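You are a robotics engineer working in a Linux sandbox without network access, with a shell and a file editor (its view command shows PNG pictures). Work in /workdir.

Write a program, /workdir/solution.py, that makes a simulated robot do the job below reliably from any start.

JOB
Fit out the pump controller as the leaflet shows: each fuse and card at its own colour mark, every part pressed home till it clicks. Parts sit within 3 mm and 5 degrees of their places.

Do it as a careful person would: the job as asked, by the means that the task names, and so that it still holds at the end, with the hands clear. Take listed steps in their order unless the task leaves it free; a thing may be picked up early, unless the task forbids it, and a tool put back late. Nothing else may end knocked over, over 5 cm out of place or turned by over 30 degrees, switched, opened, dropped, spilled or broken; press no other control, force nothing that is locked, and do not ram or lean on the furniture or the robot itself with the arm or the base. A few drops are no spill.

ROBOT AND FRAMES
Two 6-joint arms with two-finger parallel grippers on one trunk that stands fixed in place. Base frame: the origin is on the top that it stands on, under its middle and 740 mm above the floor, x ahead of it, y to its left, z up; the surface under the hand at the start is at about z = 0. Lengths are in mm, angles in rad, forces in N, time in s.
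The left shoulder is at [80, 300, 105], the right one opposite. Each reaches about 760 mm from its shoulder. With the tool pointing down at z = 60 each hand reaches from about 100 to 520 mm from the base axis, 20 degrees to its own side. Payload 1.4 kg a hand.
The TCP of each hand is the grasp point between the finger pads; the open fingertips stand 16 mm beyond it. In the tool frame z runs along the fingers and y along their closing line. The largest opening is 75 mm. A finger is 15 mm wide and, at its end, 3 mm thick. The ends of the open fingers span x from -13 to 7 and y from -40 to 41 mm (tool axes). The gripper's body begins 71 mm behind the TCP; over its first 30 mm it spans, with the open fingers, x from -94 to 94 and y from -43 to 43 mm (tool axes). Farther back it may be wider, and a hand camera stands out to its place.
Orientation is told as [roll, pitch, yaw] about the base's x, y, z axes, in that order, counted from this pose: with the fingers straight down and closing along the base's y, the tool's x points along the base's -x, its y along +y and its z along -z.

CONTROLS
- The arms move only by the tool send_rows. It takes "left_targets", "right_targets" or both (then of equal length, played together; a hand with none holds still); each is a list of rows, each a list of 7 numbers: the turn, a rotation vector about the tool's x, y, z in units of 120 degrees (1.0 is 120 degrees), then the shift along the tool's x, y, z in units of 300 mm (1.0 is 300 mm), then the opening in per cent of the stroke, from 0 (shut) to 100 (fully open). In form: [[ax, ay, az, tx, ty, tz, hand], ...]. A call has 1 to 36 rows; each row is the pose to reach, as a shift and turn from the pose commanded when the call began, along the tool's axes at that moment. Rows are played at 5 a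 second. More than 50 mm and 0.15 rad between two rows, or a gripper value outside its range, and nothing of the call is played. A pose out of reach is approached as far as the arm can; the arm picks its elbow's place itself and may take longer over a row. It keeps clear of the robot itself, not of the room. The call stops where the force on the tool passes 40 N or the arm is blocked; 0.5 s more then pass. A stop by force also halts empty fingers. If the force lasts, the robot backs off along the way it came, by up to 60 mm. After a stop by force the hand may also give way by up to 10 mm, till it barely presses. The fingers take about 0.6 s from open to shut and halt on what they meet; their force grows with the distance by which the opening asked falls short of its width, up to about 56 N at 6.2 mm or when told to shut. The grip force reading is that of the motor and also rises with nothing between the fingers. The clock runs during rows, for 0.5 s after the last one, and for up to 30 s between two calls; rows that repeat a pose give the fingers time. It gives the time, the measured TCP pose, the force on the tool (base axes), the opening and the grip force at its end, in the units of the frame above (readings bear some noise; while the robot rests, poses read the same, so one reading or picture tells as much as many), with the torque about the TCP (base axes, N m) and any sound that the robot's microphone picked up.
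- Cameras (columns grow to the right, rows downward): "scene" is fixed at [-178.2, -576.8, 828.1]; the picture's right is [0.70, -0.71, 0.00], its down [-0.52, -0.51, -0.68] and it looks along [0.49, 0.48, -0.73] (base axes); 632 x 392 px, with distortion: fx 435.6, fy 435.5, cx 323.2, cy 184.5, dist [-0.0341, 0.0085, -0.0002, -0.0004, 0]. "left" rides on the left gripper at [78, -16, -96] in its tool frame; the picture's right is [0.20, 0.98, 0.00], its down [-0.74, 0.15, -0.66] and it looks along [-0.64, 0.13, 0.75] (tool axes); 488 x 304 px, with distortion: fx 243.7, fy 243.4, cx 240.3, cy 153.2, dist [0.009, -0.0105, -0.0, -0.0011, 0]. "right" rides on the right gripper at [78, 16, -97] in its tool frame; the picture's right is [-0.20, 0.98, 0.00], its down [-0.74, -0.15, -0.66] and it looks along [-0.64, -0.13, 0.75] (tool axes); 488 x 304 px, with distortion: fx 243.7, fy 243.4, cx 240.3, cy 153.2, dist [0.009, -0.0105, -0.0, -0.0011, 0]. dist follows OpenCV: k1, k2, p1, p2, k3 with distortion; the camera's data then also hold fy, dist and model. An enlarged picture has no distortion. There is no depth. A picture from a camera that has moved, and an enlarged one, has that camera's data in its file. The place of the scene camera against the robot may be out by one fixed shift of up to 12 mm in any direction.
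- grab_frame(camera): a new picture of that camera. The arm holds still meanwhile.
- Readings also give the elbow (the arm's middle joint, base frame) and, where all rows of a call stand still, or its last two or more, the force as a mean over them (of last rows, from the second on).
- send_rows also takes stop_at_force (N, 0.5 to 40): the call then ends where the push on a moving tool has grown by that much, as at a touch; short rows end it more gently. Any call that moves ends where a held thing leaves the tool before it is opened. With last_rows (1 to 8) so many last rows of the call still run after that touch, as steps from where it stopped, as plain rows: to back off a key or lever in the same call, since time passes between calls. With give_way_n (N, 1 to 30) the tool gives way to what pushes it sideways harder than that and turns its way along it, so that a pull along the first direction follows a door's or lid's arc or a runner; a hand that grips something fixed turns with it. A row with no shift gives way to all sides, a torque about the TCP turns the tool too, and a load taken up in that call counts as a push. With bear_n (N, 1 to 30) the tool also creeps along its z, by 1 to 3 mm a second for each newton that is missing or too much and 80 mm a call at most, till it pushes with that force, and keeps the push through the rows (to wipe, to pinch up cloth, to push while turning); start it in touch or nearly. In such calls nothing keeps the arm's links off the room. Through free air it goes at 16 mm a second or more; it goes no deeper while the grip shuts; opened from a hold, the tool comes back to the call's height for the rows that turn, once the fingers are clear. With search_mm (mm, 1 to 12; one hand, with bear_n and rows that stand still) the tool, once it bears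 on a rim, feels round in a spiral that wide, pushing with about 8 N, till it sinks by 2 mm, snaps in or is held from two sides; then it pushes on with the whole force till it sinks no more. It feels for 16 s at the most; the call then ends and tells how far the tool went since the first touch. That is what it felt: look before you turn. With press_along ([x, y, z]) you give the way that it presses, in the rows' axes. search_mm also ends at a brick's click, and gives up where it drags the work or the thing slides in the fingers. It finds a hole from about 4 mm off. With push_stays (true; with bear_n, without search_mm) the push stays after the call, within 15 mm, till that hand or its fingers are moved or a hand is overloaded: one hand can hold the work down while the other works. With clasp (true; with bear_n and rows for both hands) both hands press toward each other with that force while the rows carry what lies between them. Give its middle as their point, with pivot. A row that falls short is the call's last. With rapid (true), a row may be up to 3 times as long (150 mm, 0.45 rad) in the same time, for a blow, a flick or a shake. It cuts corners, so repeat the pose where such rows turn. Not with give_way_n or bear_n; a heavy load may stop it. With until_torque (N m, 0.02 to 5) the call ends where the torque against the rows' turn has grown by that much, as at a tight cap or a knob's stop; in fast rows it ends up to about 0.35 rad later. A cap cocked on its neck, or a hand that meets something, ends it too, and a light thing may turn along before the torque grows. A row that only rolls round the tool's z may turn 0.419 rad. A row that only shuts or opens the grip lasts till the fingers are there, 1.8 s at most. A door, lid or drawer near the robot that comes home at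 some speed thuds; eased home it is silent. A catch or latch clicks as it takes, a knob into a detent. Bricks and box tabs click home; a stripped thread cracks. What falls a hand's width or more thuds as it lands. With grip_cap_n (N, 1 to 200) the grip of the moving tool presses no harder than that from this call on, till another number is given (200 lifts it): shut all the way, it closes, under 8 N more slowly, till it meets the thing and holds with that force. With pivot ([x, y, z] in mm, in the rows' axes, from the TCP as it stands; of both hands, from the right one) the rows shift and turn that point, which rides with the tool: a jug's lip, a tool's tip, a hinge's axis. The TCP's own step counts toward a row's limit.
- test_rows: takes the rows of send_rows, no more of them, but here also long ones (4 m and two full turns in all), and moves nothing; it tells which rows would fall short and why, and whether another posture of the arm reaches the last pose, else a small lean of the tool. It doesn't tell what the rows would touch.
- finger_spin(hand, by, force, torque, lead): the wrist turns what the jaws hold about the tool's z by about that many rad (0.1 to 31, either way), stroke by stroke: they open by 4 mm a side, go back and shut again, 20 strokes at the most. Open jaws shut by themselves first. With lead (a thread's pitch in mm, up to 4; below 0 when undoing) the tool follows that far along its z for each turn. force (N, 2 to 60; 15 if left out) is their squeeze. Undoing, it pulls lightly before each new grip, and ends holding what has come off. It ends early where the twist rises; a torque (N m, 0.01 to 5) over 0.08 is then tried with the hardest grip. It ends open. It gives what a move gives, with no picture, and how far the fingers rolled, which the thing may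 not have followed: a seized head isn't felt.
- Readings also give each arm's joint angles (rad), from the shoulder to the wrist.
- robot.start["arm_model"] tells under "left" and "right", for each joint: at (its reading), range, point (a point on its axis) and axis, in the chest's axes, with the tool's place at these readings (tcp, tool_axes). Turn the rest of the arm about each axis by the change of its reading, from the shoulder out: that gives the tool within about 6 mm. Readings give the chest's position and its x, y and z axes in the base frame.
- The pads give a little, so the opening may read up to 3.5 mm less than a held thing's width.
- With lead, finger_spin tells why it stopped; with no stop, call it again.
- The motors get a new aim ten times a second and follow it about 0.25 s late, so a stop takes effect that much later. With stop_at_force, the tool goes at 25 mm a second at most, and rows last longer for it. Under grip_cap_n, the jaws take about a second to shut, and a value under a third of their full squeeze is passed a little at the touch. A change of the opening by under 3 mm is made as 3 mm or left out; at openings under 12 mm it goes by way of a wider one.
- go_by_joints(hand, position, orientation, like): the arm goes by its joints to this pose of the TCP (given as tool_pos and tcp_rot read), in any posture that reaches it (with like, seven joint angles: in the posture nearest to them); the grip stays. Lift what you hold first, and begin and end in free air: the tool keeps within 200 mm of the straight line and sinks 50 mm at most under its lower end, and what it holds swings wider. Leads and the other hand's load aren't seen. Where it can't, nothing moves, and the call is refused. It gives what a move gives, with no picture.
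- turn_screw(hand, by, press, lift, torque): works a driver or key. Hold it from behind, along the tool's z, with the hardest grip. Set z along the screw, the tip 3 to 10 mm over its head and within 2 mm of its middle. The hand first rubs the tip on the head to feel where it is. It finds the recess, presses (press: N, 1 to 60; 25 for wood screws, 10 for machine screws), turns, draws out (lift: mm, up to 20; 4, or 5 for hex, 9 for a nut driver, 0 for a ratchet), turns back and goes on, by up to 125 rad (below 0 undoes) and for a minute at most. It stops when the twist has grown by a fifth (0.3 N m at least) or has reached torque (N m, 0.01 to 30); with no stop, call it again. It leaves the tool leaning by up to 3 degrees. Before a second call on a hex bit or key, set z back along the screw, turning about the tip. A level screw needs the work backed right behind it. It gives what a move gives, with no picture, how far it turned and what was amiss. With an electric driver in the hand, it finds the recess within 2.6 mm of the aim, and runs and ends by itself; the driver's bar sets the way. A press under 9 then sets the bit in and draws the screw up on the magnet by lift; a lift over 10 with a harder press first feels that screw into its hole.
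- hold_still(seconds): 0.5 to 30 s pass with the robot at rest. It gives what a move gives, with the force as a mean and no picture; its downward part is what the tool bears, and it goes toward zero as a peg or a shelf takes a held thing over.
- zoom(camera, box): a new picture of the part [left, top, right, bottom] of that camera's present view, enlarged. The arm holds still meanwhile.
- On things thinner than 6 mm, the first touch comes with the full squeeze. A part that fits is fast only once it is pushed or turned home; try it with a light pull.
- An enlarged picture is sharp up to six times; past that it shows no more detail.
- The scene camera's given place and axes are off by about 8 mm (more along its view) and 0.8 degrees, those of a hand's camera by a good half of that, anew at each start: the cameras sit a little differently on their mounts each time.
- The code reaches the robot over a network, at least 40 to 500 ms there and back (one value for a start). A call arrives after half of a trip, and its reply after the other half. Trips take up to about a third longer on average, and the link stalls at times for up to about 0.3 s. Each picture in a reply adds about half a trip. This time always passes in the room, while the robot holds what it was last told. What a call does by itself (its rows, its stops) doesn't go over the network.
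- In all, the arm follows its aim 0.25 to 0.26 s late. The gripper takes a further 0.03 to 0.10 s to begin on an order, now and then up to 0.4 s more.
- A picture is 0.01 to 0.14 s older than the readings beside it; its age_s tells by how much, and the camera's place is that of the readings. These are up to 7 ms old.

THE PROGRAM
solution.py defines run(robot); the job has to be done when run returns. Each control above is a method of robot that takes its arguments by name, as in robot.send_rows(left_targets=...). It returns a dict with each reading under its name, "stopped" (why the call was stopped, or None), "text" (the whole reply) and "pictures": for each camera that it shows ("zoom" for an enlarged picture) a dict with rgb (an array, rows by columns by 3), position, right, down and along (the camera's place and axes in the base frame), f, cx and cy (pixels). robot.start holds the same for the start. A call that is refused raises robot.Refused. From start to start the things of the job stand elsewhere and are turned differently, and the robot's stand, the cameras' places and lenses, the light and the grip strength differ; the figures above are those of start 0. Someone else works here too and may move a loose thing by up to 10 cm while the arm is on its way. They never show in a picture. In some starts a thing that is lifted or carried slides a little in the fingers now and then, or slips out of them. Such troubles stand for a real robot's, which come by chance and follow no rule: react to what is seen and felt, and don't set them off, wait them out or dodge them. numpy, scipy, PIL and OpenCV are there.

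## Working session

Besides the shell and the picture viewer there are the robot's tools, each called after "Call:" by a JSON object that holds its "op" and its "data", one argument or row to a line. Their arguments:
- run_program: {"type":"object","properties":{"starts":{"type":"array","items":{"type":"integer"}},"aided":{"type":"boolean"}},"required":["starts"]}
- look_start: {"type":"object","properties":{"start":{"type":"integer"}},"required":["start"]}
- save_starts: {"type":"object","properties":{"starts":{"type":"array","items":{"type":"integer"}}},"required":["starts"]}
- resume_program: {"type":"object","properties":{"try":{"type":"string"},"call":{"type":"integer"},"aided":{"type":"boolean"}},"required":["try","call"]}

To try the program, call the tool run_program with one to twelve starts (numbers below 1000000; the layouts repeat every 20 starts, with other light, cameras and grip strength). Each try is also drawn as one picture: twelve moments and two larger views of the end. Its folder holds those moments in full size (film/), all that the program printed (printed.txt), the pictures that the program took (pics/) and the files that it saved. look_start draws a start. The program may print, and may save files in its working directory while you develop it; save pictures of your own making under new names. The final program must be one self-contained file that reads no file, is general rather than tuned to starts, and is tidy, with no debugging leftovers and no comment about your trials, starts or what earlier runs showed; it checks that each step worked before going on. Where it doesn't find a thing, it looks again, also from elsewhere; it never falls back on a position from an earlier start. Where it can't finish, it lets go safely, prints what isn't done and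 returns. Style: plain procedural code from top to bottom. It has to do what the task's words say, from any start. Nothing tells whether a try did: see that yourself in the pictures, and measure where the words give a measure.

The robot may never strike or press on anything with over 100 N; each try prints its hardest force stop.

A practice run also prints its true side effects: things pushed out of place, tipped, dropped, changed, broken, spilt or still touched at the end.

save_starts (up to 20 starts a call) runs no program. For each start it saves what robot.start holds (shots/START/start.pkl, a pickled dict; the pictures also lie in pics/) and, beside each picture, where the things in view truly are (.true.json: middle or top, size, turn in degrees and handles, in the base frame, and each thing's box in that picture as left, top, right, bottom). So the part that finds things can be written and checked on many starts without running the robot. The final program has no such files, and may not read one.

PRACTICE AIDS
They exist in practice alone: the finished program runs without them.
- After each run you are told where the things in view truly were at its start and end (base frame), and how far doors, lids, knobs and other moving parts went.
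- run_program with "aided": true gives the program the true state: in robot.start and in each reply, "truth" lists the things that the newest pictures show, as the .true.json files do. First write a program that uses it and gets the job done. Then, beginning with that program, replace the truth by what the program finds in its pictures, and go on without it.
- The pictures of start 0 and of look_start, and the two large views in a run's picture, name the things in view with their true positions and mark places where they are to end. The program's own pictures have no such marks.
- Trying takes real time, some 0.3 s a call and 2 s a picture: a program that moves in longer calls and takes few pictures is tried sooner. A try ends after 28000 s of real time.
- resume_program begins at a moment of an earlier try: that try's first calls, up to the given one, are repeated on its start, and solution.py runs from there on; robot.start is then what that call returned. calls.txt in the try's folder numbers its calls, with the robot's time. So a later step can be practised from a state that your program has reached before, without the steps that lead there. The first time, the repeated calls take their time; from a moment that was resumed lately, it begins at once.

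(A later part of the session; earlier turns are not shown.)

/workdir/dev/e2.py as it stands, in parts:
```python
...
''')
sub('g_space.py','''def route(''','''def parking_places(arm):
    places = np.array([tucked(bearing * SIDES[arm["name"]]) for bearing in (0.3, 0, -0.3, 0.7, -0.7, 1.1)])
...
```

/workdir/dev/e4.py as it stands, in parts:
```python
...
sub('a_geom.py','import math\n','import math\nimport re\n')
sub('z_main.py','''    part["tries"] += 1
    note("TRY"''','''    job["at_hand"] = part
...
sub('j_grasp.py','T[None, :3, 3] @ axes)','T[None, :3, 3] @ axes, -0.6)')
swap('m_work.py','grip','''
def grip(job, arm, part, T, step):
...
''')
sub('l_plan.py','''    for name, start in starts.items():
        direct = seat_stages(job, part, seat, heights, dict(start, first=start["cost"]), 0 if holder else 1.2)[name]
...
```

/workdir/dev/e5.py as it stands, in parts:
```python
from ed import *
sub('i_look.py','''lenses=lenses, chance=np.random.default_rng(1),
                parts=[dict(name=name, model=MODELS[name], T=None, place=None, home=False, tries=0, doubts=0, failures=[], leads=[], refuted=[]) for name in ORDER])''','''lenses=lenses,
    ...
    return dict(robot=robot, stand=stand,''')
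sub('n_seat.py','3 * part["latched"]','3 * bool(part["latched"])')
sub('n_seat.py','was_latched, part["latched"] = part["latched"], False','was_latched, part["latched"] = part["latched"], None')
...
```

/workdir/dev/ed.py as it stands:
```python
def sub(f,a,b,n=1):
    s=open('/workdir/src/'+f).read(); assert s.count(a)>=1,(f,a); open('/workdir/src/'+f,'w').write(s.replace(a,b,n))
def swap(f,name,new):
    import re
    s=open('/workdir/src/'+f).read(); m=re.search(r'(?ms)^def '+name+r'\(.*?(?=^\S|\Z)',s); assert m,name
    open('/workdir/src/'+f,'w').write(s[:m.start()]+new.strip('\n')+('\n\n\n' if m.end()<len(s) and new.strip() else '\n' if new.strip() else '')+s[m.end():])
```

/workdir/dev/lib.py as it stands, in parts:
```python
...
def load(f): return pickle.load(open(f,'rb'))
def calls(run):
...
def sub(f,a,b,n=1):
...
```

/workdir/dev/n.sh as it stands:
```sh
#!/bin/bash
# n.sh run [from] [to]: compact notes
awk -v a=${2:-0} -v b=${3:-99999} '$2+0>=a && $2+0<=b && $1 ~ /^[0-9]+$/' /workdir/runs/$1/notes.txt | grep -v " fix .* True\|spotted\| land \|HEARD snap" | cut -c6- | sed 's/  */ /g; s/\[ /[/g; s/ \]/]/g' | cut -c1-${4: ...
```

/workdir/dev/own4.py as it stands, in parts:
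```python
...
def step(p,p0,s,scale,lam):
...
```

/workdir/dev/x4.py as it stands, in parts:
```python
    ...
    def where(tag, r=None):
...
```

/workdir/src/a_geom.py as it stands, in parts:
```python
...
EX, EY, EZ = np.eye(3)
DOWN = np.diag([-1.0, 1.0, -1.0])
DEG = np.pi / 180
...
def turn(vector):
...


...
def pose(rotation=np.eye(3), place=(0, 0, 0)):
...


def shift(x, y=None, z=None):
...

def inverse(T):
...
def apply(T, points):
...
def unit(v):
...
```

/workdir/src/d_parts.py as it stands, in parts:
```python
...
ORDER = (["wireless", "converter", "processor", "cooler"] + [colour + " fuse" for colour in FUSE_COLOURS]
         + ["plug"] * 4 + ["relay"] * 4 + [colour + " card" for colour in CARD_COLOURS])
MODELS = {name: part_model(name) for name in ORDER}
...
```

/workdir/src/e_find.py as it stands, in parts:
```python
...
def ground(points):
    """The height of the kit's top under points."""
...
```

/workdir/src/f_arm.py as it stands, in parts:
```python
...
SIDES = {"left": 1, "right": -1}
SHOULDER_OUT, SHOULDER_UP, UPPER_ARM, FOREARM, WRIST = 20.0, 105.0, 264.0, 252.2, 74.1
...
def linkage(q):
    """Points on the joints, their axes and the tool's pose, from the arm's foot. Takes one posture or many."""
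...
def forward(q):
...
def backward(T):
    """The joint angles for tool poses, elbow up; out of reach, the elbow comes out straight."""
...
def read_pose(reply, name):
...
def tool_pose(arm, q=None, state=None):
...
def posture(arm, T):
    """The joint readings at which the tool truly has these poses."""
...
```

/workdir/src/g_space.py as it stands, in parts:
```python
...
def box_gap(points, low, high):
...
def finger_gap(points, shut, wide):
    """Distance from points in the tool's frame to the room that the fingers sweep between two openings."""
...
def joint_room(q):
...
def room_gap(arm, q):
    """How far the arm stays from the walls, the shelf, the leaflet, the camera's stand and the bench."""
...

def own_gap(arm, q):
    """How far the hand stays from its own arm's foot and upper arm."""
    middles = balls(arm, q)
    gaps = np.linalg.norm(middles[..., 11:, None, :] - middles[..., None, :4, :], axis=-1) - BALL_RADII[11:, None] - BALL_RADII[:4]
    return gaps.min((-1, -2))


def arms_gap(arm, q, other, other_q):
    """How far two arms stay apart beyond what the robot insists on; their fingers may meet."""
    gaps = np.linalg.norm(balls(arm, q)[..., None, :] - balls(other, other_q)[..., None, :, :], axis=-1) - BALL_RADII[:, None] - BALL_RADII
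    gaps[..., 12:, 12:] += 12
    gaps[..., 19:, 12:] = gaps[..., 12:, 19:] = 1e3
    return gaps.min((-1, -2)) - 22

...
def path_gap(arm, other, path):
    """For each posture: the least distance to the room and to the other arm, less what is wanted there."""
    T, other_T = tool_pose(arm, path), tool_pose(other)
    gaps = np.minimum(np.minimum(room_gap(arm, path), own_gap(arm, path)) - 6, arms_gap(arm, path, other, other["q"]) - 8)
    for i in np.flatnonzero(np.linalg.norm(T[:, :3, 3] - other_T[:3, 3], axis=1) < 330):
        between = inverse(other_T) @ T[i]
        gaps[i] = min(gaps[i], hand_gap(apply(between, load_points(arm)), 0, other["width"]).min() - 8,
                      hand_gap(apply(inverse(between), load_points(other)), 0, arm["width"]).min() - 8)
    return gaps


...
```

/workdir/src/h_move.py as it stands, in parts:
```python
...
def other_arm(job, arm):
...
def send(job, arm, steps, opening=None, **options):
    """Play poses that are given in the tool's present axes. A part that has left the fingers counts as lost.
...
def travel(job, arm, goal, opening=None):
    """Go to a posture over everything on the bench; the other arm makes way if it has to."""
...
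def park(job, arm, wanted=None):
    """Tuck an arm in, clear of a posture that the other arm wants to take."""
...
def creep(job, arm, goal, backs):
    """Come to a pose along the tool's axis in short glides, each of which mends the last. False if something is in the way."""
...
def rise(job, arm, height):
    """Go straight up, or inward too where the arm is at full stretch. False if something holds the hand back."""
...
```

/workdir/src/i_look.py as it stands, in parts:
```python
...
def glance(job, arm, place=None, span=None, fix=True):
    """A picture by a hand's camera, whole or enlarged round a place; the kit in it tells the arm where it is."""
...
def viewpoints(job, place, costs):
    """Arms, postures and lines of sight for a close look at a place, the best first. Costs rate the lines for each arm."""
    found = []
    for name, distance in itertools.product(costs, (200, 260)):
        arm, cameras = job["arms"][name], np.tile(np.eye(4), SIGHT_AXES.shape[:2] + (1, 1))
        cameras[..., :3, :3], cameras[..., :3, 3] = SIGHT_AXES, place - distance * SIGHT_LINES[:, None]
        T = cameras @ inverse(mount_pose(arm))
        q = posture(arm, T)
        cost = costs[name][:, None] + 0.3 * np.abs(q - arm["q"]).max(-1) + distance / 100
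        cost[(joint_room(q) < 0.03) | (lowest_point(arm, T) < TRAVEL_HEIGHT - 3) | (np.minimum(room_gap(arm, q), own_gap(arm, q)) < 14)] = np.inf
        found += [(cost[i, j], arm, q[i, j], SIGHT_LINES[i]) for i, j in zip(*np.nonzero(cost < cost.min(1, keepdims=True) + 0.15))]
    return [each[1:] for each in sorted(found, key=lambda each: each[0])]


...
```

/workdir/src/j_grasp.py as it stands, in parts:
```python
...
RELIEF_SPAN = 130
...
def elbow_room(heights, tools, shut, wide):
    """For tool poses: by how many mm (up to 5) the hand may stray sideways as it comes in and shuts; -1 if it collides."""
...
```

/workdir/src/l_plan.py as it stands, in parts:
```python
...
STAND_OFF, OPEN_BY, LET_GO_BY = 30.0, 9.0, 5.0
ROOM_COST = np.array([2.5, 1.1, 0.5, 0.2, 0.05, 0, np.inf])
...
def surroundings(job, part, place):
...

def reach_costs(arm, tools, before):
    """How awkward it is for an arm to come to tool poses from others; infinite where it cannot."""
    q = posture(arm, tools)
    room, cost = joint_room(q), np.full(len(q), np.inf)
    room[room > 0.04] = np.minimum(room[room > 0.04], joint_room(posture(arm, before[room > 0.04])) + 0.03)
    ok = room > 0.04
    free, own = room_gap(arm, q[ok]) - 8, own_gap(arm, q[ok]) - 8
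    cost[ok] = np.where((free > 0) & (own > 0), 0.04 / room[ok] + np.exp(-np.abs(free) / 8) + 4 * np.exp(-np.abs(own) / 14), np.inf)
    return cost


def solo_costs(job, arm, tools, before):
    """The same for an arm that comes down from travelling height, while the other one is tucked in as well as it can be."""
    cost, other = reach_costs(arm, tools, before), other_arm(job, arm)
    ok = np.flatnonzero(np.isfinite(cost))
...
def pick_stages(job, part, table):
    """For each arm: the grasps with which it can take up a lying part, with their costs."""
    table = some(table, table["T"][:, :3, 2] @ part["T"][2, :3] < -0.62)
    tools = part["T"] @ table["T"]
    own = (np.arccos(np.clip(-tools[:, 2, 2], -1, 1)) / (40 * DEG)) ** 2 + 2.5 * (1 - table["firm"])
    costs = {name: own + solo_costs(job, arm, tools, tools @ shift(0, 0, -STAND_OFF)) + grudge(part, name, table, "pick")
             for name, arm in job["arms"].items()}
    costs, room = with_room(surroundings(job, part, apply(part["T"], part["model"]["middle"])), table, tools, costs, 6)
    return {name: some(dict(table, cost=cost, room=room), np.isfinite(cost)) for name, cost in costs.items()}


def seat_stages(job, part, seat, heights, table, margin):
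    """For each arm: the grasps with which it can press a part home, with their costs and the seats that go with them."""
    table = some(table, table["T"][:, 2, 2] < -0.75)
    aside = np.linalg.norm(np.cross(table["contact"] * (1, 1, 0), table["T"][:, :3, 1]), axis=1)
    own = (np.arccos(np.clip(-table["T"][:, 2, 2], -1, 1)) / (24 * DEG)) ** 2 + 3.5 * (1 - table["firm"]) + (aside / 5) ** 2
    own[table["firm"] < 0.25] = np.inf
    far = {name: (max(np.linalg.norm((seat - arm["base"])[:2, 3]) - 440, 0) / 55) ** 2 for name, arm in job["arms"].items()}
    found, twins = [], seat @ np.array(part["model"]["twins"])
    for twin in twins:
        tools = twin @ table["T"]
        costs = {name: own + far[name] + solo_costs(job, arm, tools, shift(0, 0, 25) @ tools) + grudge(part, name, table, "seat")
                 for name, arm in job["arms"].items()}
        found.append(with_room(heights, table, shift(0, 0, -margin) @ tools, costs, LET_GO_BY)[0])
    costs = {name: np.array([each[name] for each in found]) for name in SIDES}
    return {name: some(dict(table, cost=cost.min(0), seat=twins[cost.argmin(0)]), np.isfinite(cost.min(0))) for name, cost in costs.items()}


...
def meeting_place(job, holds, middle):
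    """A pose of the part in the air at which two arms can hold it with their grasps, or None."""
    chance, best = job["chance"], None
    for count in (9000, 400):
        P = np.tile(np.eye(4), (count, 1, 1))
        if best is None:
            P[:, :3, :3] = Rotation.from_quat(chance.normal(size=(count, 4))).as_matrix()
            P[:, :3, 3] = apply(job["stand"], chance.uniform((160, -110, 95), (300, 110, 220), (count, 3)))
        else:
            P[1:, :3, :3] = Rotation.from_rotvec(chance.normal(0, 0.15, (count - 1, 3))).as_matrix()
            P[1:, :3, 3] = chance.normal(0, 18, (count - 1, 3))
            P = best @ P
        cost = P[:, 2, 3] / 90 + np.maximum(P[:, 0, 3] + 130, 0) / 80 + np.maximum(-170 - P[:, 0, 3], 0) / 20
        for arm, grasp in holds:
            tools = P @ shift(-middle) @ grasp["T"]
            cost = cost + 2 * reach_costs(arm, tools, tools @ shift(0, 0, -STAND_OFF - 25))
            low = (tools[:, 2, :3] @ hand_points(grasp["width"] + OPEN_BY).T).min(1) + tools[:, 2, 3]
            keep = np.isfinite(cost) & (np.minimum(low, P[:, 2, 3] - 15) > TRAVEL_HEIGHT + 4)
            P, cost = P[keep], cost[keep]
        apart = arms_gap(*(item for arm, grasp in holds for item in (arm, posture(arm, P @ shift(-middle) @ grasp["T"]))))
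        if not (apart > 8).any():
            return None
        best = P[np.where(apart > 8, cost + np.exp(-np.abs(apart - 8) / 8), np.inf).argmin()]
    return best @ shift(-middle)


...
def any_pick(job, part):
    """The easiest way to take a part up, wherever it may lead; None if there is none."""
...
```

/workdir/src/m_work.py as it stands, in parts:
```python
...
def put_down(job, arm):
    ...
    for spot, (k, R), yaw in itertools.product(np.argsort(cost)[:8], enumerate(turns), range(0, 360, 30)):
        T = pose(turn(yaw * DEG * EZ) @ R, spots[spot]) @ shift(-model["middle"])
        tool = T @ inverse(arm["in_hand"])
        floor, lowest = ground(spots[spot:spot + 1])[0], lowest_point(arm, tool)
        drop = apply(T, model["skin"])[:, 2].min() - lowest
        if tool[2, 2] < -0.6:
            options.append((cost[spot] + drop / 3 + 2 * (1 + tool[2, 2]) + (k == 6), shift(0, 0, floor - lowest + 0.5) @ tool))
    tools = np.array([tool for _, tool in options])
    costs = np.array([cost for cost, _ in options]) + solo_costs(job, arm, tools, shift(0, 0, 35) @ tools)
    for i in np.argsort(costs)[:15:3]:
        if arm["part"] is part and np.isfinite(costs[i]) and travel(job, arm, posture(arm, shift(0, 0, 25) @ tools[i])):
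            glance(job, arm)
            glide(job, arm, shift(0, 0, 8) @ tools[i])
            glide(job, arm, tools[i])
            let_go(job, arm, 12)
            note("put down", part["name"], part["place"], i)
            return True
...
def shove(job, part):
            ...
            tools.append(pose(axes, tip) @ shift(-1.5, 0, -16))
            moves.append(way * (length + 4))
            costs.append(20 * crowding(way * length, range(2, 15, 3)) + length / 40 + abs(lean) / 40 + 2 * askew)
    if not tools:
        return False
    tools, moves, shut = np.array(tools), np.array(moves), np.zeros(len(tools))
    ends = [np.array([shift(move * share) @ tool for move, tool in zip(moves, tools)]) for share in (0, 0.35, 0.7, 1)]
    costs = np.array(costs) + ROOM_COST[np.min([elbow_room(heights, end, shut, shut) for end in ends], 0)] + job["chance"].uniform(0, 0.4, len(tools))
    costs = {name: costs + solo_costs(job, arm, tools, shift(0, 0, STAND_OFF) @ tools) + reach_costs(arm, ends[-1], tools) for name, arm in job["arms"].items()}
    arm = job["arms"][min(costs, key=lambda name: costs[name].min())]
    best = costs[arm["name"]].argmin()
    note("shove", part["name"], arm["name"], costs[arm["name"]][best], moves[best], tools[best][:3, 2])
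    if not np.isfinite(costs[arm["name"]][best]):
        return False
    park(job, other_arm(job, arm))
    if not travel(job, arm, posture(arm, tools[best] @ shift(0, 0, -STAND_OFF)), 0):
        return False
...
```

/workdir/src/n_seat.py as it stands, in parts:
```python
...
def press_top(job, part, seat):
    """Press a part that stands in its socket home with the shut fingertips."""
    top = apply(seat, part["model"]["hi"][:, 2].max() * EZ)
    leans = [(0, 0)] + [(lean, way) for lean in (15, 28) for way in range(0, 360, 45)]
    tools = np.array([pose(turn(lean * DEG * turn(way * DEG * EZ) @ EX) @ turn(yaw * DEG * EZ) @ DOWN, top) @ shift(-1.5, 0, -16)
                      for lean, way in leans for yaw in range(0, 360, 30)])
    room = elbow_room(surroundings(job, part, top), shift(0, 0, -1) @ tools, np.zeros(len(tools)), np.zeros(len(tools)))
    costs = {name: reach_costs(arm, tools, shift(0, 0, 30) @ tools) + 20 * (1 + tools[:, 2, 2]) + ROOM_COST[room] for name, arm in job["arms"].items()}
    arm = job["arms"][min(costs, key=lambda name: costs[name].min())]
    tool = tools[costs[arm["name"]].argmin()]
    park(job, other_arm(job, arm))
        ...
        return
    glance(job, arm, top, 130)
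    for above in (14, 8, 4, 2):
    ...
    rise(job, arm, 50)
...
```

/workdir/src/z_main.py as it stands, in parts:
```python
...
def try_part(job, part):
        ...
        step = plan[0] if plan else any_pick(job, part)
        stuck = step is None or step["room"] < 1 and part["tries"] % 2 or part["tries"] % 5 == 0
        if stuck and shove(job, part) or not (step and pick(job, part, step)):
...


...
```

```bash
cd /workdir/dev && cp -r ../src src_bak4 && cat ../src/k_survey.py
```

```text
# ---------------------------------------------------------------- finding where the parts lie

MAP_CELL = 3.0
MAP_POINTS = np.stack(np.meshgrid(*map(np.arange, *BENCH, [MAP_CELL] * 2), [13.0], indexing="ij"), -1)[:, :, 0]
MAP_POINTS[(np.abs(MAP_POINTS[..., :2]) < (85, 145)).all(2), 2] += 16
TELLING = {"wireless": "purple", "converter": "metal", "processor": "card", "cooler": "brass", "plug": "green", "relay": "black",
           **{colour + " fuse": colour for colour in FUSE_COLOURS}, **{colour + " card": "card" for colour in CARD_COLOURS}}
LOOKALIKES = {"converter": "relay", "green fuse": "plug", "processor": "white card"}


def sharpness(view, points):
    """Pixels per mm at points on the bench; 0 where the view does not show them."""
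    local = apply(inverse(view["camera"]), points)
    distance = np.linalg.norm(local, axis=-1)
    shown = cv2.remap(view["open"], np.float32(project(view, local) / 2 - 0.25).reshape(len(points), -1, 2), None, cv2.INTER_NEAREST)
    return shown.reshape(distance.shape) * (local[..., 2] > 40) * view["f"] / distance * (view["camera"][2, 3] / distance)


def colour_maps(views, colours):
    """Maps of the bench: for each colour, how well it fits what the known things do not explain; and where edges are unexplained."""
    total, weight = 0, 0.1
    for view in views:
        worth = np.minimum(sharpness(view, MAP_POINTS), 1.5)[..., None] ** 3
        votes = np.maximum(evidence(view, [list(COLOURS).index(colour) for colour in colours]), 0)
        pixels = project(view, apply(inverse(view["camera"]), MAP_POINTS)) / 2 - 0.25
        total, weight = total + worth * np.dstack([sample(layer, pixels) for layer in (*cv2.split(votes), view["busy"])]), weight + worth
    return dict(zip(colours + ["edges"], np.moveaxis(total / weight, -1, 0)))


def likely_places(job, layer, name, count):
    size = np.sort(MODELS[name]["size"])[1]
    bench = ((MAP_POINTS[..., 0] < 210) | (np.abs(MAP_POINTS[..., 1]) > 250)) & (MAP_POINTS[..., 0] > -295)
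    heat = cv2.GaussianBlur(layer * bench, (0, 0), size / 3 / MAP_CELL)
    for arm in job["arms"].values():
        heat[(np.abs(MAP_POINTS - apply(job["stand"], arm["foot"][:3, 3])) < (52, 112, 99)).all(2)] = 0
    places = []
    while len(places) < count and heat.max() > 0.08:
        places.append(MAP_POINTS.reshape(-1, 3)[heat.argmax()])
        heat[np.linalg.norm(MAP_POINTS - places[-1], axis=2) < size * 0.8 + 4] = 0
    return places


def best_views(views, place, count):
    round_it = place + 7 * np.array(list(itertools.product(range(-2, 3), range(-2, 3), [0])))
    worth = np.array([scales.mean() * np.mean(scales > 0) ** 3 for scales in (sharpness(view, round_it) for view in views)])
    return [views[i] for i in np.argsort(-worth)[:count] if worth[i] > 0.5 * worth.max()]


def explain(view, model, T):
    """Count a part among the known things of a view."""
    local = inverse(view["camera"]) @ T
    flat = project(view, apply(local, model["skin"])) / 2 - 0.25
    if apply(local, model["middle"])[2] > 40:
        mask = np.zeros(view["known"].shape, np.uint8)
        cv2.fillConvexPoly(mask, cv2.convexHull(np.int32(flat + 0.5)), 1)
        tone = view["tone"][mask > 0]
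        view["known"][mask > 0] = np.max([view["known"][mask > 0]] + [likelihood(tone, colour) for colour in np.unique(model["colour"])], 0)
        view["busy"][cv2.dilate(mask, np.ones((7, 7))) > 0] = 0
        view["things"] = view["things"] + [(model, T)]


def convincing(fit):
    return fit["colour"] > 0.55 and fit["support"] > 0.28 or fit["colour"] > -0.35 and fit["support"] > 0.46


def spot_some(job, views, missing, by_edges):
    """Give these parts the best places that the views show; the plainest go first."""
    names = [part["name"] for part in missing]
    maps = colour_maps(views, sorted({TELLING[name] for name in names}))
    guesses = []
    for name in dict.fromkeys(names):
        places = likely_places(job, maps["edges"], name, len(names) + 4) if by_edges else []
        places += likely_places(job, maps[TELLING[name]], name, sum(TELLING[other] == TELLING[name] for other in names) + 3 - by_edges)
        guesses += [dict(name=name, place=place) for place in places]
        guesses += [dict(name=name, place=np.array(top), holder=True) for kind, top, _ in HOLDERS if kind == MODELS[name]["kind"]]
    refuted = [(part["name"], place) for part in missing for place in part["refuted"]]
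    guesses = leads = [dict(guess, worth=np.inf, promise=0, stale=True) for guess in guesses
                       if not any(name == guess["name"] and np.linalg.norm((place - guess["place"])[:2]) < 12 for name, place in refuted)]
    while guesses:
        guess = max(guesses, key=lambda each: each["worth"])
        model = MODELS[guess["name"]]
        if guess["stale"]:
            shown = best_views(views, guess["place"], 2)
            fits = shown and ([refine(shown, model, shift(guess["place"]))] if "holder" in guess else identify(shown, guess["name"], guess["place"], 4))
            fits = [fit for fit in fits if fit["colour"] > 0.3 or convincing(fit)]
            guess.update(fits[0] if fits else dict(worth=0), stale=False)
            guess["promise"] = max(guess["promise"], guess["worth"])
            continue
        if guess["worth"] < 100:
            break
        note("spotted", guess["name"], apply(guess["T"], model["middle"]), guess["T"][2, :3], guess["worth"], guess["colour"], guess["support"])
        next(part for part in missing if part["name"] == guess["name"] and part["T"] is None)["T"] = guess["T"]
        for view in views:
            explain(view, model, guess["T"])
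        wanted = [part["name"] for part in missing if part["T"] is None]
        guesses = [each for each in guesses if each is not guess and each["name"] in wanted]
        for each in guesses:
            reach = np.linalg.norm(model["size"]) + np.linalg.norm(MODELS[each["name"]]["size"])
            each["stale"] |= np.linalg.norm(each["place"] - guess["place"]) < reach / 2
    for part in missing:
        part["leads"] = [guess["place"] for guess in sorted(leads, key=lambda each: -each["promise"])
                         if guess["name"] == part["name"] and (guess["promise"] > 30 or "holder" not in guess)]


def spot_parts(job, views):
    """Find the parts that have no place. The converter is as grey as the bench, so it is sought among what the others leave."""
    for last in (False, True):
        missing = [part for part in job["parts"] if part["T"] is None and (last or part["name"] != "converter")]
        if missing and views:
            spot_some(job, views, missing, last)


def settle(part, T, eye):
    """Take a measured pose as the part's; one that is nearly in a holder or nearly on the kit is taken to be just so."""
    model, points = part["model"], apply(T, part["model"]["skin"])
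    held = [shift(top) @ twin for kind, top, _ in HOLDERS for twin in model["twins"] if kind == model["kind"]]
    rests = abs(np.sort(points[:, 2] - ground(points))[2]) < 2.5
    part["T"] = next((each for each in held if max(np.divide(gap(T, each), (1.2, 2))) < 1), lowered(model, T, eye) if rests else T)
    part["place"] = apply(part["T"], model["middle"])


def study(job, part, place):
    """Look at a place closely, from several sides, till the part's pose is plain. False if the part is not there."""
    model, views, taken = part["model"], [], []
    known = [] if part["T"] is None else [part["T"]]
    rivals = [] if known else [other for other in job["parts"] if other["T"] is not None and not other["home"]
                               and np.linalg.norm(apply(other["T"], other["model"]["middle"]) - place) < 14]
    while len(views) < 4:
        view = close_look(job, part, place, taken, rivals)
        if view is None:
            break
        views.append(view)
        fits = weigh(views, part["name"], place, known)
        note("study", part["name"], apply(fits[0]["T"], model["middle"]), fits[0]["T"][2, :3], np.array([fit["worth"] for fit in fits[:3]]), fits[0]["colour"], fits[0]["support"], fits[0]["newest"]["colour"])
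        snap("study", view, model, fits[0]["T"])
        if fits[0]["colour"] < 0.1 and fits[0]["support"] < 0.36 or len(views) > 1 and not convincing(fits[0]):
            break
        known, place = [fit["T"] for fit in fits[:4]], apply(fits[0]["T"], model["middle"])
        if len(views) > 1 and (len(fits) == 1 or fits[0]["worth"] - fits[1]["worth"] > min(150, 0.15 * fits[0]["worth"])):
            break
    part["T"] = None
    if not views or not convincing(fits[0]):
        part["refuted"].append(place)
        return False
    T = fits[0]["T"]
    if fits[0]["newest"]["colour"] < 0.2 and fits[0]["newest"]["support"] < 0.4:
        return False
    for other in job["parts"]:
        alike = other["model"]["kind"] == model["kind"] and other["name"] != part["name"] and not other["home"]
        if alike or any(other is rival for rival in rivals):
            fit = refine(views, other["model"], T) if alike else identify(views, other["name"], place)[0]
            if fit["worth"] > refine(views, model, T)["worth"] * 1.03:
                note("it is", other["name"])
                part["refuted"].append(place)
                part["leads"] += [] if other["T"] is None else [apply(other["T"], other["model"]["middle"])]
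                other["T"] = fit["T"]
                return False
    if part["name"] in LOOKALIKES and identify(views, LOOKALIKES[part["name"]], place)[0]["worth"] > refine(views, model, T)["worth"] * 1.03:
        note("it is a", LOOKALIKES[part["name"]])
        part["refuted"].append(place)
        return False
    for rival in rivals:
        rival.update(T=None, place=None)
    settle(part, T, views[0]["camera"][:3, 3])
    return True


def find_part(job, part):
    """Make sure of a part's pose: where it was last seen, then round that place, then all over the bench."""
    part["refuted"] = []
    if part["T"] is not None:
        part["place"] = apply(part["T"], part["model"]["middle"])
    for reach in (0, 135, 2000):
        if reach == 2000 or reach and part["place"] is not None:
            note("search", part["name"], reach, part["place"])
            spots = bench_spots()
            spot_parts(job, sweep(job, spots if reach == 2000 else spots[np.linalg.norm((spots - part["place"])[:, :2], axis=1) < reach], 2))
        if part["T"] is not None and study(job, part, apply(part["T"], part["model"]["middle"])):
            return True
        if reach or part["place"] is None:
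            leads = [place for place in part["leads"] if all(np.linalg.norm(place - other) > 12 for other in part["refuted"])]
            part["leads"] = []
            if any(study(job, part, place) for place in leads[:3]):
                return True
    return False
```

```bash
cd /workdir/dev && cat > e6.py <<'EOF'
from ed import *
swap('g_space.py','own_gap','''
def own_gap(arm, q):
    """How far the hand stays from its own arm's foot, shoulder and upper arm, beyond what the robot insists on."""
    points, axes, T = linkage(np.array([q, q + arm["state"][6:12]]))
    shoulder = points[..., 1:2, :]
    along = (points[..., 2:3, :] - shoulder) / UPPER_ARM
    upper = shoulder + along * UPPER_BALLS[:, :1] + np.cross(along, axes[..., 1:2, :]) * UPPER_BALLS[:, 1:]
    body = apply(inverse(T), np.concatenate([FOOT_BALLS + 0 * shoulder, shoulder, upper], -2))
    camera = np.linalg.norm(body - (76, -19 * SIDES[arm["name"]], -113), axis=-1) - 21
    gaps = functools.reduce(np.minimum, [box_gap(body, *box) for box in HAND_CORE] + [finger_gap(body, 0, 42), camera])
    read, true = (gaps - BODY_RADII).min(-1)
    return np.minimum(read, true + 6)
''')
sub('g_space.py','''SHELF = ''','''FOOT_BALLS, UPPER_BALLS = np.linspace((15, -79, 46), (15, 79, 46), 9), np.linspace((17, -21), (200, 12), 9)
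BODY_RADII = np.array([27] * 9 + [47] + [33] * 9)
HAND_CORE = np.array([((-85, -43, -86), (2, 43, -56)), ((-60, -32, -190), (-25, 32, -81))], float)
SHELF = ''')
sub('k_survey.py','''    T = fits[0]["T"]
    if fits[0]["newest"]''','''    T = max((fits[0]["T"] @ twin for twin in model["twins"]), key=lambda each: each[:3, 0] @ (3, 2, 1))
    if fits[0]["newest"]''')
EOF
python e6.py; cat > own6.py <<'EOF'
exec(open('lib.py').read())
import re
D=load('own.pk')
g=np.array([own_gap(dict(name=d[1],state=np.zeros(30)),d[2]) for d in D]); print(np.percentile(g,[0,1,5,25,50,75,95,99,100]))
for run in sorted(glob.glob('/workdir/runs/02[34]_*')):
    R=calls(run.split('/')[-1])
    for name,k,r in R[1:]:
        if "meet the robot's body" in r.get('text',''):
            for n in SIDES:
                if n+' hand out of' in r['text']:
                    q=backward(inverse(shift(60,300*SIDES[n],0))@read_pose(r,n))
                    print(run[-11:],r['time_s'],n,q,'%.1f'%own_gap(dict(name=n,state=np.zeros(30)),q),re.search(r'short by ([\d.]+)',r['text']).group(1),r[n+'_width'])
EOF
python own6.py
```

```text
[-12.95  -6.88  -4.6   -1.97  -0.16   1.71   4.87   7.48  69.8 ]
023_start80 226.6 left [-0.02 -2.08  2.36  1.37 -0.01  1.91] 3.8 4.0 31.2
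023_start85 267.3 left [-0.24 -1.61  2.1   1.36 -0.06  0.29] -0.5 6.0 36.0
024_start50 590.4 left [ 1.46 -1.62  2.16  1.45  0.26 -0.4 ] -2.2 5.0 33.0
024_start50 614.6 left [ 1.45 -1.6   2.17  1.44  0.27 -0.4 ] -1.6 7.0 33.0
024_start50 638.9 left [ 1.46 -1.6   2.16  1.45  0.26 -0.39] -1.7 4.0 33.0
024_start50 661.7 left [ 1.46 -1.61  2.16  1.45  0.27 -0.39] -1.3 5.0 33.0
024_start51 2814.7 left [-1.33 -1.91  2.3   1.17 -0.4   1.55] 22.8 5.0 74.8
024_start51 2989.0 right [ 1.46 -0.91  1.12  1.2   0.32 -1.95] 243.9 7.0 75.0
024_start51 3014.6 left [-1.33 -1.9   2.3   1.17 -0.4   1.56] 23.0 6.0 74.8
024_start56 619.0 left [ 0.61 -2.17  2.42  1.13  0.48  1.03] -8.5 4.0 49.0
024_start56 639.0 left [ 1.16 -2.12  2.24  1.57  0.44 -1.33] 10.1 2.0 49.4
024_start56 640.4 left [ 1.16 -2.12  2.24  1.57  0.44 -1.33] 10.1 3.0 49.4
024_start56 663.2 left [ 0.6  -2.18  2.43  1.12  0.47  1.01] -9.7 4.0 48.3
024_start56 689.9 left [ 0.6  -2.17  2.42  1.12  0.48  1.02] -8.6 4.0 49.0
024_start56 2827.0 left [-0.32 -2.23  2.19  1.48  0.14 -1.83] 21.5 11.0 74.5
024_start56 2828.2 left [-0.32 -2.23  2.19  1.49  0.14 -1.84] 20.2 4.0 74.5
024_start57 218.7 left [-1.01 -1.62  2.1   1.45 -0.13  0.3 ] -2.4 4.0 35.9
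024_start57 242.6 left [-0.88 -1.84  2.13  1.45 -0.05  0.42] 0.5 7.0 35.9
024_start57 244.2 left [-0.88 -1.83  2.13  1.45 -0.05  0.43] 1.3 10.0 35.9
024_start57 245.8 left [-0.88 -1.84  2.13  1.44 -0.05  0.44] 1.3 5.0 35.9
```

```bash
cd /workdir/dev && cat > e7.py <<'EOF'
from ed import *
swap('g_space.py','own_gap','''
def own_gap(arm, q, wide):
    """How far the hand, so wide open, stays from the feet and from its own shoulder and upper arm, beyond what the robot insists on."""
    points, axes, T = linkage(np.array([q, q + arm["state"][6:12]]))
    shoulder, side = points[..., 1:2, :], SIDES[arm["name"]]
    along = (points[..., 2:3, :] - shoulder) / UPPER_ARM
    upper = shoulder + along * UPPER_BALLS[:, :1] + np.cross(along, axes[..., 1:2, :]) * UPPER_BALLS[:, 1:]
    body = apply(inverse(T), np.concatenate([FOOT_BALLS * (1, side, 1) + 0 * shoulder, shoulder, upper], -2))
    camera = np.linalg.norm(body - (76, -19 * side, -113), axis=-1) - 21
    gaps = [camera, finger_gap(body, 0, np.asarray(wide)[..., None] + 10)] + [box_gap(body, *box) for box in HAND_CORE]
    read, true = (functools.reduce(np.minimum, gaps) - BODY_RADII).min(-1)
    return np.minimum(read, true + 6)
''')
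sub('g_space.py','''FOOT_BALLS, UPPER_BALLS = np.linspace((15, -79, 46), (15, 79, 46), 9), np.linspace((17, -21), (200, 12), 9)
BODY_RADII = np.array([27] * 9 + [47] + [33] * 9)''','''FOOT_BALLS = np.array([(15, y, 46) for y in (-560, -521, *range(-80, 81, 20))], float)
UPPER_BALLS = np.linspace((17, -21), (200, 12), 9)
BODY_RADII = np.array([27] * 11 + [47] + [33] * 9)''')
sub('g_space.py','''    gaps = np.minimum(np.minimum(room_gap(arm, path), own_gap(arm, path)) - 6, arms_gap(arm, path, other, other["q"]) - 8)''','''    alone = np.minimum(room_gap(arm, path), own_gap(arm, path, max(arm["width"], arm["opening"])))
    gaps = np.minimum(alone - 6, arms_gap(arm, path, other, other["q"]) - 8)''')
sub('i_look.py','own_gap(arm, q))','own_gap(arm, q, 0))')
sub('l_plan.py','''def reach_costs(arm, tools, before):
    """How awkward it is for an arm to come to tool poses from others; infinite where it cannot."""
    q = posture(arm, tools)
    room, cost = joint_room(q), np.full(len(q), np.inf)
    room[room > 0.04] = np.minimum(room[room > 0.04], joint_room(posture(arm, before[room > 0.04])) + 0.03)
    ok = room > 0.04
    free, own = room_gap(arm, q[ok]) - 8, own_gap(arm, q[ok]) - 8
    cost[ok] = np.where((free > 0) & (own > 0), 0.04 / room[ok] + np.exp(-np.abs(free) / 8) + 4 * np.exp(-np.abs(own) / 14), np.inf)
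    return cost


def solo_costs(job, arm, tools, before):
    """The same for an arm that comes down from travelling height, while the other one is tucked in as well as it can be."""
    cost, other = reach_costs(arm, tools, before), other_arm(job, arm)''','''def reach_costs(arm, tools, before, wide):
    """How awkward it is for an arm to come to tool poses from others, with its fingers so wide open; infinite where it cannot."""
    q = np.array([posture(arm, tools), posture(arm, before)])
    room, cost = np.minimum(joint_room(q[0]), joint_room(q[1]) + 0.03), np.full(len(tools), np.inf)
    ok = room > 0.04
    free, own = room_gap(arm, q[0, ok]) - 8, own_gap(arm, q[:, ok], np.broadcast_to(wide, len(tools))[ok]).min(0) - 5
    cost[ok] = np.where((free > 0) & (own > 0), 0.04 / room[ok] + np.exp(-np.abs(free) / 8) + 5 * np.exp(-np.abs(own) / 9), np.inf)
    return cost


def solo_costs(job, arm, tools, before, wide):
    """The same for an arm that comes down from travelling height, while the other one is tucked in as well as it can be."""
    cost, other = reach_costs(arm, tools, before, wide), other_arm(job, arm)''')
sub('l_plan.py','solo_costs(job, arm, tools, tools @ shift(0, 0, -STAND_OFF)) + grudge','solo_costs(job, arm, tools, tools @ shift(0, 0, -STAND_OFF), table["width"] + 11) + grudge')
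sub('l_plan.py','solo_costs(job, arm, tools, shift(0, 0, 25) @ tools) + grudge','solo_costs(job, arm, tools, shift(0, 0, 25) @ tools, table["width"]) + grudge')
sub('l_plan.py','reach_costs(arm, tools, tools @ shift(0, 0, -STAND_OFF - 25))','reach_costs(arm, tools, tools @ shift(0, 0, -STAND_OFF - 25), grasp["width"] + OPEN_BY)')
sub('m_work.py','solo_costs(job, arm, tools, shift(0, 0, 35) @ tools)','solo_costs(job, arm, tools, shift(0, 0, 35) @ tools, arm["width"] + 12)')
sub('m_work.py','solo_costs(job, arm, tools, shift(0, 0, STAND_OFF) @ tools) + reach_costs(arm, ends[-1], tools)','solo_costs(job, arm, tools, shift(0, 0, STAND_OFF) @ tools, 0) + reach_costs(arm, ends[-1], tools, 0)')
sub('n_seat.py','reach_costs(arm, tools, shift(0, 0, 30) @ tools)','reach_costs(arm, tools, shift(0, 0, 30) @ tools, 0)')
EOF
python e7.py; grep -n "reach_costs\|solo_costs" ../src/*.py | cut -c1-60; ls ../runs/023_start80; cat > cov.py <<'EOF'
exec(open('lib.py').read())
note=lambda *a: None
r='023_start80'
arms=load(f'/workdir/runs/{r}/arms.pk')
POS={}
for f in glob.glob('/workdir/runs/023_*/lay.pk'):
    for n,T in zip(ORDER,load(f)):
        if T is not None and T[2,2]<0.9999 and abs(apply(T,MODELS[n]['skin'])[:,2].min()-ground(apply(T,MODELS[n]['middle'])[None])[0])<2 and ground(apply(T,MODELS[n]['middle'])[None])[0]<6: POS.setdefault(MODELS[n]['kind'],[]).append((n,T))
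rng=np.random.default_rng(0)
job=dict(arms=arms,stand=arms['left']['stand'],chance=np.random.default_rng(1),parts=[])
B=(job['stand']@arms['left']['foot'])[:3,3]
def lay(kind,rad):
    n,T=POS[kind][rng.integers(len(POS[kind]))]; m=MODELS[n]; c=apply(T,m['middle']); b=rng.uniform(-.9,.9)
    T=pose(turn(rng.uniform(0,6.3)*EZ),B*(1,1,0)+(rad*np.cos(b),rad*np.sin(b),0))@shift(-c)@T
    P=apply(T,m['skin']); T=shift(0,0,-(P[:,2]-ground(P)).min())@T
    return dict(name=n,model=m,T=T,failures=[],place=apply(T,m['middle']),tries=1)
if __name__=='__main__':
  for kind in POS:
    out=[]
    for rad in (85,100,115,130):
        ok=[]
        for k in range(8):
            p=lay(kind,rad); job['parts']=[p]
            s=any_pick(job,p); ok.append('-' if s is None else str(min(9,int(s['cost']))))
        out.append(''.join(ok))
    print(kind,len(POS[kind]),*out)
EOF
time python cov.py
```

```text
../src/l_plan.py:18:def reach_costs(arm, tools, before, wide
../src/l_plan.py:28:def solo_costs(job, arm, tools, before, 
../src/l_plan.py:30:    cost, other = reach_costs(arm, tools
../src/l_plan.py:59:    costs = {name: own + solo_costs(job,
../src/l_plan.py:75:        costs = {name: own + far[name] +
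../src/l_plan.py:125:            cost = cost + 2 * reach_cos
../src/m_work.py:179:    costs = np.array([cost for cost, _ 
../src/m_work.py:231:    costs = {name: costs + solo_costs(j
../src/n_seat.py:165:    costs = {name: reach_costs(arm, too
arms.pk
calls.txt
film
film.png
lay.pk
log.pk
notes.txt
pics
printed.txt
snaps
solution.py
views.pk
plug 24 -72-45-3 17511215 21220110 00003111
card 3 ------46 ---2626- -2-231-3 2421114-
cooler 5 5865526- 22311137 25211113 01020001
processor 1 --4453-5 43--4553 11321411 21113131
wireless 3 ---4--4- 33--33-3 22743553 11224223
fuse 4 -------- -5--3--4 --3-4245 41316111
real	0m30.377s
user	0m27.439s
sys	0m2.697s
```

```bash
cd /workdir/dev && cat > e8.py <<'EOF'
from ed import *
swap('m_work.py','shove','''
def awkwardness(job, place):
    """How hard it is to take up a part at a place: near an arm's foot, far from both, or at the bench's edge."""
    local = apply(inverse(job["stand"]), place)
    out = min(np.linalg.norm((local - arm["foot"][:3, 3])[:2]) for arm in job["arms"].values())
    return 14 * np.exp((80 - out) / 28) + np.exp((out - 520) / 30) + np.exp((80 - local[0]) / 15)


def shoves(job, part):
    """Ways to push a lying part with the shut fingers to where it is easier to take: tool poses, moves and costs.

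    The hand may lean sideways, or over the part like a rake."""
    middle, points = part["place"], apply(part["T"], part["model"]["skin"])
    heights = surroundings(job, part, middle)

    def crowding(move, radii):
        i, j = np.clip(points[:, :2] + move[:2] - heights["corner"] + 0.5, 0, 2 * RELIEF_SPAN).astype(int).T
        return np.mean([heights["layers"][radius, i, j] > points[:, 2] + 1 for radius in radii])

    tools, moves, costs = [], [], []
    for angle, lean, rake, side in itertools.product(range(0, 360, 15), (0, 20, -20), (0, 20, 34), (0, 180)):
        way = turn(angle * DEG * EZ) @ EX
        faced = points[np.abs((points - middle) @ np.cross(EZ, way)) < 7 + rake / 6]
        overhang = np.maximum(faced[:, 2] - points[:, 2].min() - 1.5, 0) * np.tan(1.2 * rake * DEG)
        tip = (middle + way * (((faced - middle) @ way - overhang).min() - 6)) * (1, 1, 0)
        tip[2] = max(ground(tip + way * np.arange(0, 12.0, 2)[:, None]).max() + 1.2, points[:, 2].min() + 1) + 0.1 * abs(lean) + 0.03 * rake
        if tip[2] > faced[:, 2].max() - 1.8:
            continue
        axes = turn(rake * DEG * np.cross(EZ, way)) @ turn(lean * DEG * way) @ turn((angle + 90 + side) * DEG * EZ) @ DOWN
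        askew = 1 - np.abs(way @ part["T"][:3, :3]).max()
        for length in (8, 14, 21, 30):
            worse = awkwardness(job, middle + way * length) - awkwardness(job, middle)
            if worse > 0.3 or max(crowding(way * length, [0]), crowding(way * length / 2, [0])) > crowding(0 * way, [0]) + 0.01:
                break
            tools.append(pose(axes, tip) @ shift(-1.5, 0, -16))
            moves.append(way * (length + 4))
            costs.append(20 * crowding(way * length, range(2, 15, 3)) + worse + (length + abs(lean) + rake) / 40 + 2 * askew)
    tools, moves, shut = np.reshape(tools, (-1, 4, 4)), np.reshape(moves, (-1, 3)), np.zeros(len(tools))
    room = np.full(len(tools), 5)
    for share in (0, 0.35, 0.7, 1):
        ends = tools.copy()
        ends[:, :3, 3] += share * moves
        room = np.minimum(room, elbow_room(heights, ends, shut, shut))
    costs = costs + ROOM_COST[room] + job["chance"].uniform(0, 0.4, len(tools))
    return tools, moves, {name: costs + solo_costs(job, arm, tools, tools @ shift(0, 0, -STAND_OFF), 0) + reach_costs(arm, ends, ends, 0)
                          for name, arm in job["arms"].items()}


def shove(job, part):
    """Push a lying part away from whatever leaves no room for the hand. False if there is no way to."""
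    tools, moves, costs = shoves(job, part)
    arm = job["arms"][min(costs, key=lambda name: costs[name].min(initial=np.inf))]
    if not np.isfinite(costs[arm["name"]]).any():
        return False
    tool, move = tools[costs[arm["name"]].argmin()], moves[costs[arm["name"]].argmin()]
    note("shove", part["name"], arm["name"], costs[arm["name"]].min(), move, tool[:3, 2])
    park(job, other_arm(job, arm))
    if not travel(job, arm, posture(arm, tool @ shift(0, 0, -STAND_OFF)), 0):
        return False
    glance(job, arm, part["place"], 110)
    if creep(job, arm, tool, (26, 14, 6)):
        start = tool_pose(arm)
        path = np.array([posture(arm, shift(move * share) @ start) for share in np.linspace(0, 1, 9)[1:]])
        send(job, arm, inverse(forward(arm["q"])) @ forward(path), stop_at_force=8)
        gone = (tool_pose(arm) - start)[:3, 3] @ unit(move)
        part["T"] = shift(unit(move) * max(gone - 3, 0)) @ part["T"]
        note("shoved", gone)
    rise(job, arm, 40)
    return True
''')
sub('z_main.py','step["room"] < 1 and part["tries"] % 2','(step["room"] < 1 or step["cost"] > 6.5) and part["tries"] % 2')
EOF
python e8.py; cat > cov2.py <<'EOF'
exec(open('cov.py').read().split("if __name__")[0])
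for kind in POS:
    out=[]
    for rad in (80,92,105):
        ok=[]
        for k in range(4):
            p=lay(kind,rad); job['parts']=[p]
            t=time.time()
            tools,moves,costs=shoves(job,p); c=costs['left']
            if not np.isfinite(c).any(): ok.append('--'); continue
            i=c.argmin(); ok.append('%+d/%d'%(np.linalg.norm((p['place']+moves[i]-B)[:2])-rad-4,np.arccos(-tools[i][2,2])/DEG))
        out.append(' '.join(ok))
    print(kind,' | '.join(out),'%.1fs'%(time.time()-t))
EOF
time python cov2.py
```

```text
plug +14/27 +24/27 +18/27 +21/27 | +24/27 +23/27 +19/38 +25/27 | +24/19 +22/27 +24/38 +20/27 0.5s
card +8/27 -- +17/27 -- | +18/34 +21/34 +16/34 +21/27 | +21/34 +22/27 +18/27 +21/34 0.5s
cooler +17/27 +13/27 +17/27 +4/27 | -- -- +17/27 -- | +22/27 +16/27 +24/27 +25/19 0.7s
processor -- +24/27 -- +19/27 | -4/19 +23/27 +26/27 +20/34 | +24/27 +23/27 +17/27 +24/34 0.7s
wireless +22/27 +22/27 -- +23/38 | +21/34 +21/34 +19/27 +27/27 | +20/34 +22/27 +27/27 +27/27 0.7s
fuse -- -- +24/19 +22/34 | +29/34 +20/34 +29/34 +22/27 | +23/19 +24/34 +28/34 +23/34 0.4s
real	0m37.955s
user	0m37.254s
sys	0m0.487s
```

```bash
cd /workdir && dev/n.sh 024_start51 2044 2300 150 | grep -v "aimed\| fix \|land\|giver\|crept" | head -64
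```

```text
2044.7 p335 seated? relay 0.44 1.24 [2.5 -0.09 0.1 -0.09 0.26 0.21]
2044.7 p335 RESULT relay True
2044.7 p335 TRY relay 1
2047.7 p336 study relay [103.45 -230.09 22.22] [0.01 -1. 0.01] [4192.26 3892.46 3739.67] 2.71 0.74 2.71
2054.5 p337 study relay [103.76 -230.07 20.79] [-0.01 -1. -0.] [4148.54 4015.29 3879.3] 2.58 0.65 2.45
2060.1 p338 study relay [103.74 -229.96 20.84] [-0. -1. -0.] [4234.91 4031.08 3987.69] 2.50 0.64 2.33
2060.1 p338 plan relay 3.40 ('right', 'x', 0.87, 0.5) ('left', 'y', 0.96, 0.1) ('right', 'x', 0.91, 0.4)
2069.1 p339 before pick 0.55 2.48 [-1.3 0.39 0.27 0.08 -0.38 0.02]
2069.1 p339 pick right 5 0.32 [0.28 -0.01 -0.96] [82.68 -229.15 37.86]
2076.9 p339 shut 24.80 25.30
2078.8 p340 in hand 0.48 2.77 298 [-0.4 -0.02 0.08 0.21 -0.12 0.41] 0.00
2078.8 p340 plan relay 2.86 ('right', 'x', 0.81, 0.0) ('left', 'y', 0.97, 0.1) ('right', 'x', 0.91, 0.4)
2083.9 p341 in hand 0.47 2.85 302 [-0.31 -0.07 0.03 -0.08 -0.11 0.06] 0.00
2089.3 p342 to take 0.72 0.79 303 [0.31 1.16 1.9 0.51 -0.49 -0.17]
2097.6 p342 shut 24.80 25.50
2104.2 p343 in hand 0.71 2.02 279 [0.79 -1.01 0.48 -0.28 0.14 0.31] 0.00
2104.2 p343 plan relay 1.75 ('left', 'y', 0.97, 0.0) ('right', 'x', 0.91, 0.4)
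2108.6 p344 in hand 0.75 0.50 279 [0.47 0.98 0.15 0.18 0.16 0.14] 0.00
2117.0 p345 to take 0.39 0.15 213 [-0.83 0.5 -3.79 0.42 3.87 -1.49]
2126.6 p346 in hand 0.75 0.43 279 [0.38 -0.02 0.12 -0.02 0.15 0.02] 0.00
2126.6 p346 plan relay 1.76 ('left', 'y', 0.97, 0.0) ('right', 'x', 0.91, 0.5)
2130.2 p347 in hand 0.68 1.66 281 [0.26 0.12 0.06 0. 0.18 0.05] 0.00
2136.0 p348 to take 0.46 -0.01 271 [-0.42 0.27 0.25 0.48 2.36 -0.6]
2144.0 p348 shut 25.20 25.30
2151.2 p349 in hand 0.43 0.86 309 [0.29 -6.69 -0.4 0.62 0.04 -2.97] 0.00
2151.2 p349 plan relay 0.55 ('right', 'x', 0.93, 0.6)
2156.7 p351 in hand 0.46 1.39 306 [0.4 -4.73 -0.31 0.35 0.3 -1.33] 0.00
2168.7 p352 watcher [0.36 -0.62 -0.69] 0.50
2168.7 p354 watched True 0.44 -0.23 274 [-0.54 0.21 -0. -0.29 -0.51 0.14]
2197.3 p355 stage 0 12.41
2199.0 p355 stage 4 12.47
2200.7 p355 stage 9 11.34
2202.5 p355 stage 14 7.89
2204.2 p355 stage 19 7.78
2205.8 p355 STOPPED stopped in row 4 (right hand): the force on the tool passed its limit at 41 N (the readings are from after the
2205.8 p355 stage 25 17.78
2206.8 p355 PUSH relay 0 False 15.38 [2.4 0.11 -0.14 -2.79 3. 15.38] (0, 0)
2206.8 p356 in hand 0.46 1.46 304 [0.28 0.15 -0.05 0.55 0.34 -0.3] 0.00
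2218.3 p357 watcher [0.36 -0.62 -0.69] 0.50
2218.3 p358 watched True 0.43 -0.10 276 [-0.42 0.15 0.04 -0.37 -0.21 -0.38]
2247.9 p359 stage 0 13.26
2249.7 p359 stage 4 12.72
2251.4 p359 stage 9 10.99
2253.2 p359 stage 14 8.35
2254.9 p359 stage 19 7.81
2256.2 p359 STOPPED stopped in row 3 (right hand): the force on the tool passed its limit at 41 N (the readings are from after the
2256.2 p359 stage 25 18.01
2257.3 p359 PUSH relay 1 False 15.45 [2.62 1.41 -0.08 -5.9 2.96 15.45] (0, 0)
2257.3 p360 in hand 0.47 1.60 303 [0.16 0.24 -0.08 0.2 0.36 -0.5] 0.00
2268.8 p361 watcher [0.36 -0.62 -0.69] 0.51
2268.8 p362 watched True 0.43 -0.07 277 [-0.48 0.16 0.04 -0.46 -0.18 -0.41]
2299.5 p365 stage 0 13.16
```

```bash
cd /workdir && dev/n.sh 024_start54 262 420 150 | grep -v "aimed\| fix \|land\|giver\|crept" | head -44
```

```text
 262.2 p53 seated? wireless 0.59 2.27 [1.09 -0.17 0.13 0.19 0. 0.44]
 262.2 p53 RESULT wireless True
 262.2 p53 TRY converter 1
 266.3 p54 study converter [164.5 295.56 16.86] [0. -0.02 1.] [3918.94 3152.33 2820.32] 2.50 0.64 2.50
 277.6 p55 study converter [164.19 296.03 15.95] [0.04 -0.01 1.] [2665.77 2244.62 1928.23] 1.80 0.47 1.12
 277.6 p55 plan converter 3.38 ('right', 'x', 0.94, 2.6)
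 289.3 p56 before pick 0.52 1.19 [0.79 1.62 -0.05 -0.81 -0.55 -0.14]
 289.3 p56 pick right 5 9.38 [0.44 0.24 -0.87] [162.89 293.84 34.81]
 296.8 p56 shut 24.00 24.80
 298.8 p57 in hand 0.57 0.14 293 [0.25 -0.1 -0.27 -0.36 -0.21 1.33] 0.00
 298.8 p57 plan converter 2.43 ('right', 'x', 0.95, 2.4)
 304.9 p59 in hand 0.48 0.28 305 [-0.33 0.01 -0.02 -0.39 -0.32 0.38] 0.00
 325.2 p65 stage 0 6.38
 326.9 p65 stage 4 6.55
 328.6 p65 stage 9 6.51
 330.4 p65 stage 14 6.64
 332.1 p65 stage 19 6.87
 337.3 p65 PUSH converter 0 False 6.64 [-0.31 -0.63 0.57 -0.32 0.82 6.64] (0, 0)
 338.6 p66 in hand 0.47 0.08 300 [-0.04 -0.07 -0.4 -0.66 -0.44 0.79] 0.00
 347.4 p68 stage 0 6.30
 349.2 p68 stage 4 6.25
 350.9 p68 stage 9 6.01
 352.6 p68 stage 14 6.09
 354.3 p68 stage 19 6.27
 359.5 p68 PUSH converter 1 False 6.32 [-0.33 -0.22 0.35 -0.62 -0.02 6.32] (0, 0)
 362.2 p69 in hand 0.47 0.17 305 [-0. -0.04 -0.41 -0.19 -0.46 0.25] 0.00
 385.1 p77 stage 0 5.90
 386.8 p77 stage 4 5.85
 388.5 p77 stage 9 5.88
 390.2 p77 stage 14 5.77
 392.0 p77 stage 19 6.01
 397.1 p77 PUSH converter 2 False 6.01 [-0.4 -0.4 0.2 0.72 -0.68 6.01] (1.1, 0)
 398.6 p78 in hand 0.47 0.03 306 [-0.2 -0.1 -0.42 0.08 -0.49 -0.16] 0.00
 418.2 p83 stage 0 6.01
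 419.9 p83 stage 4 6.36
```

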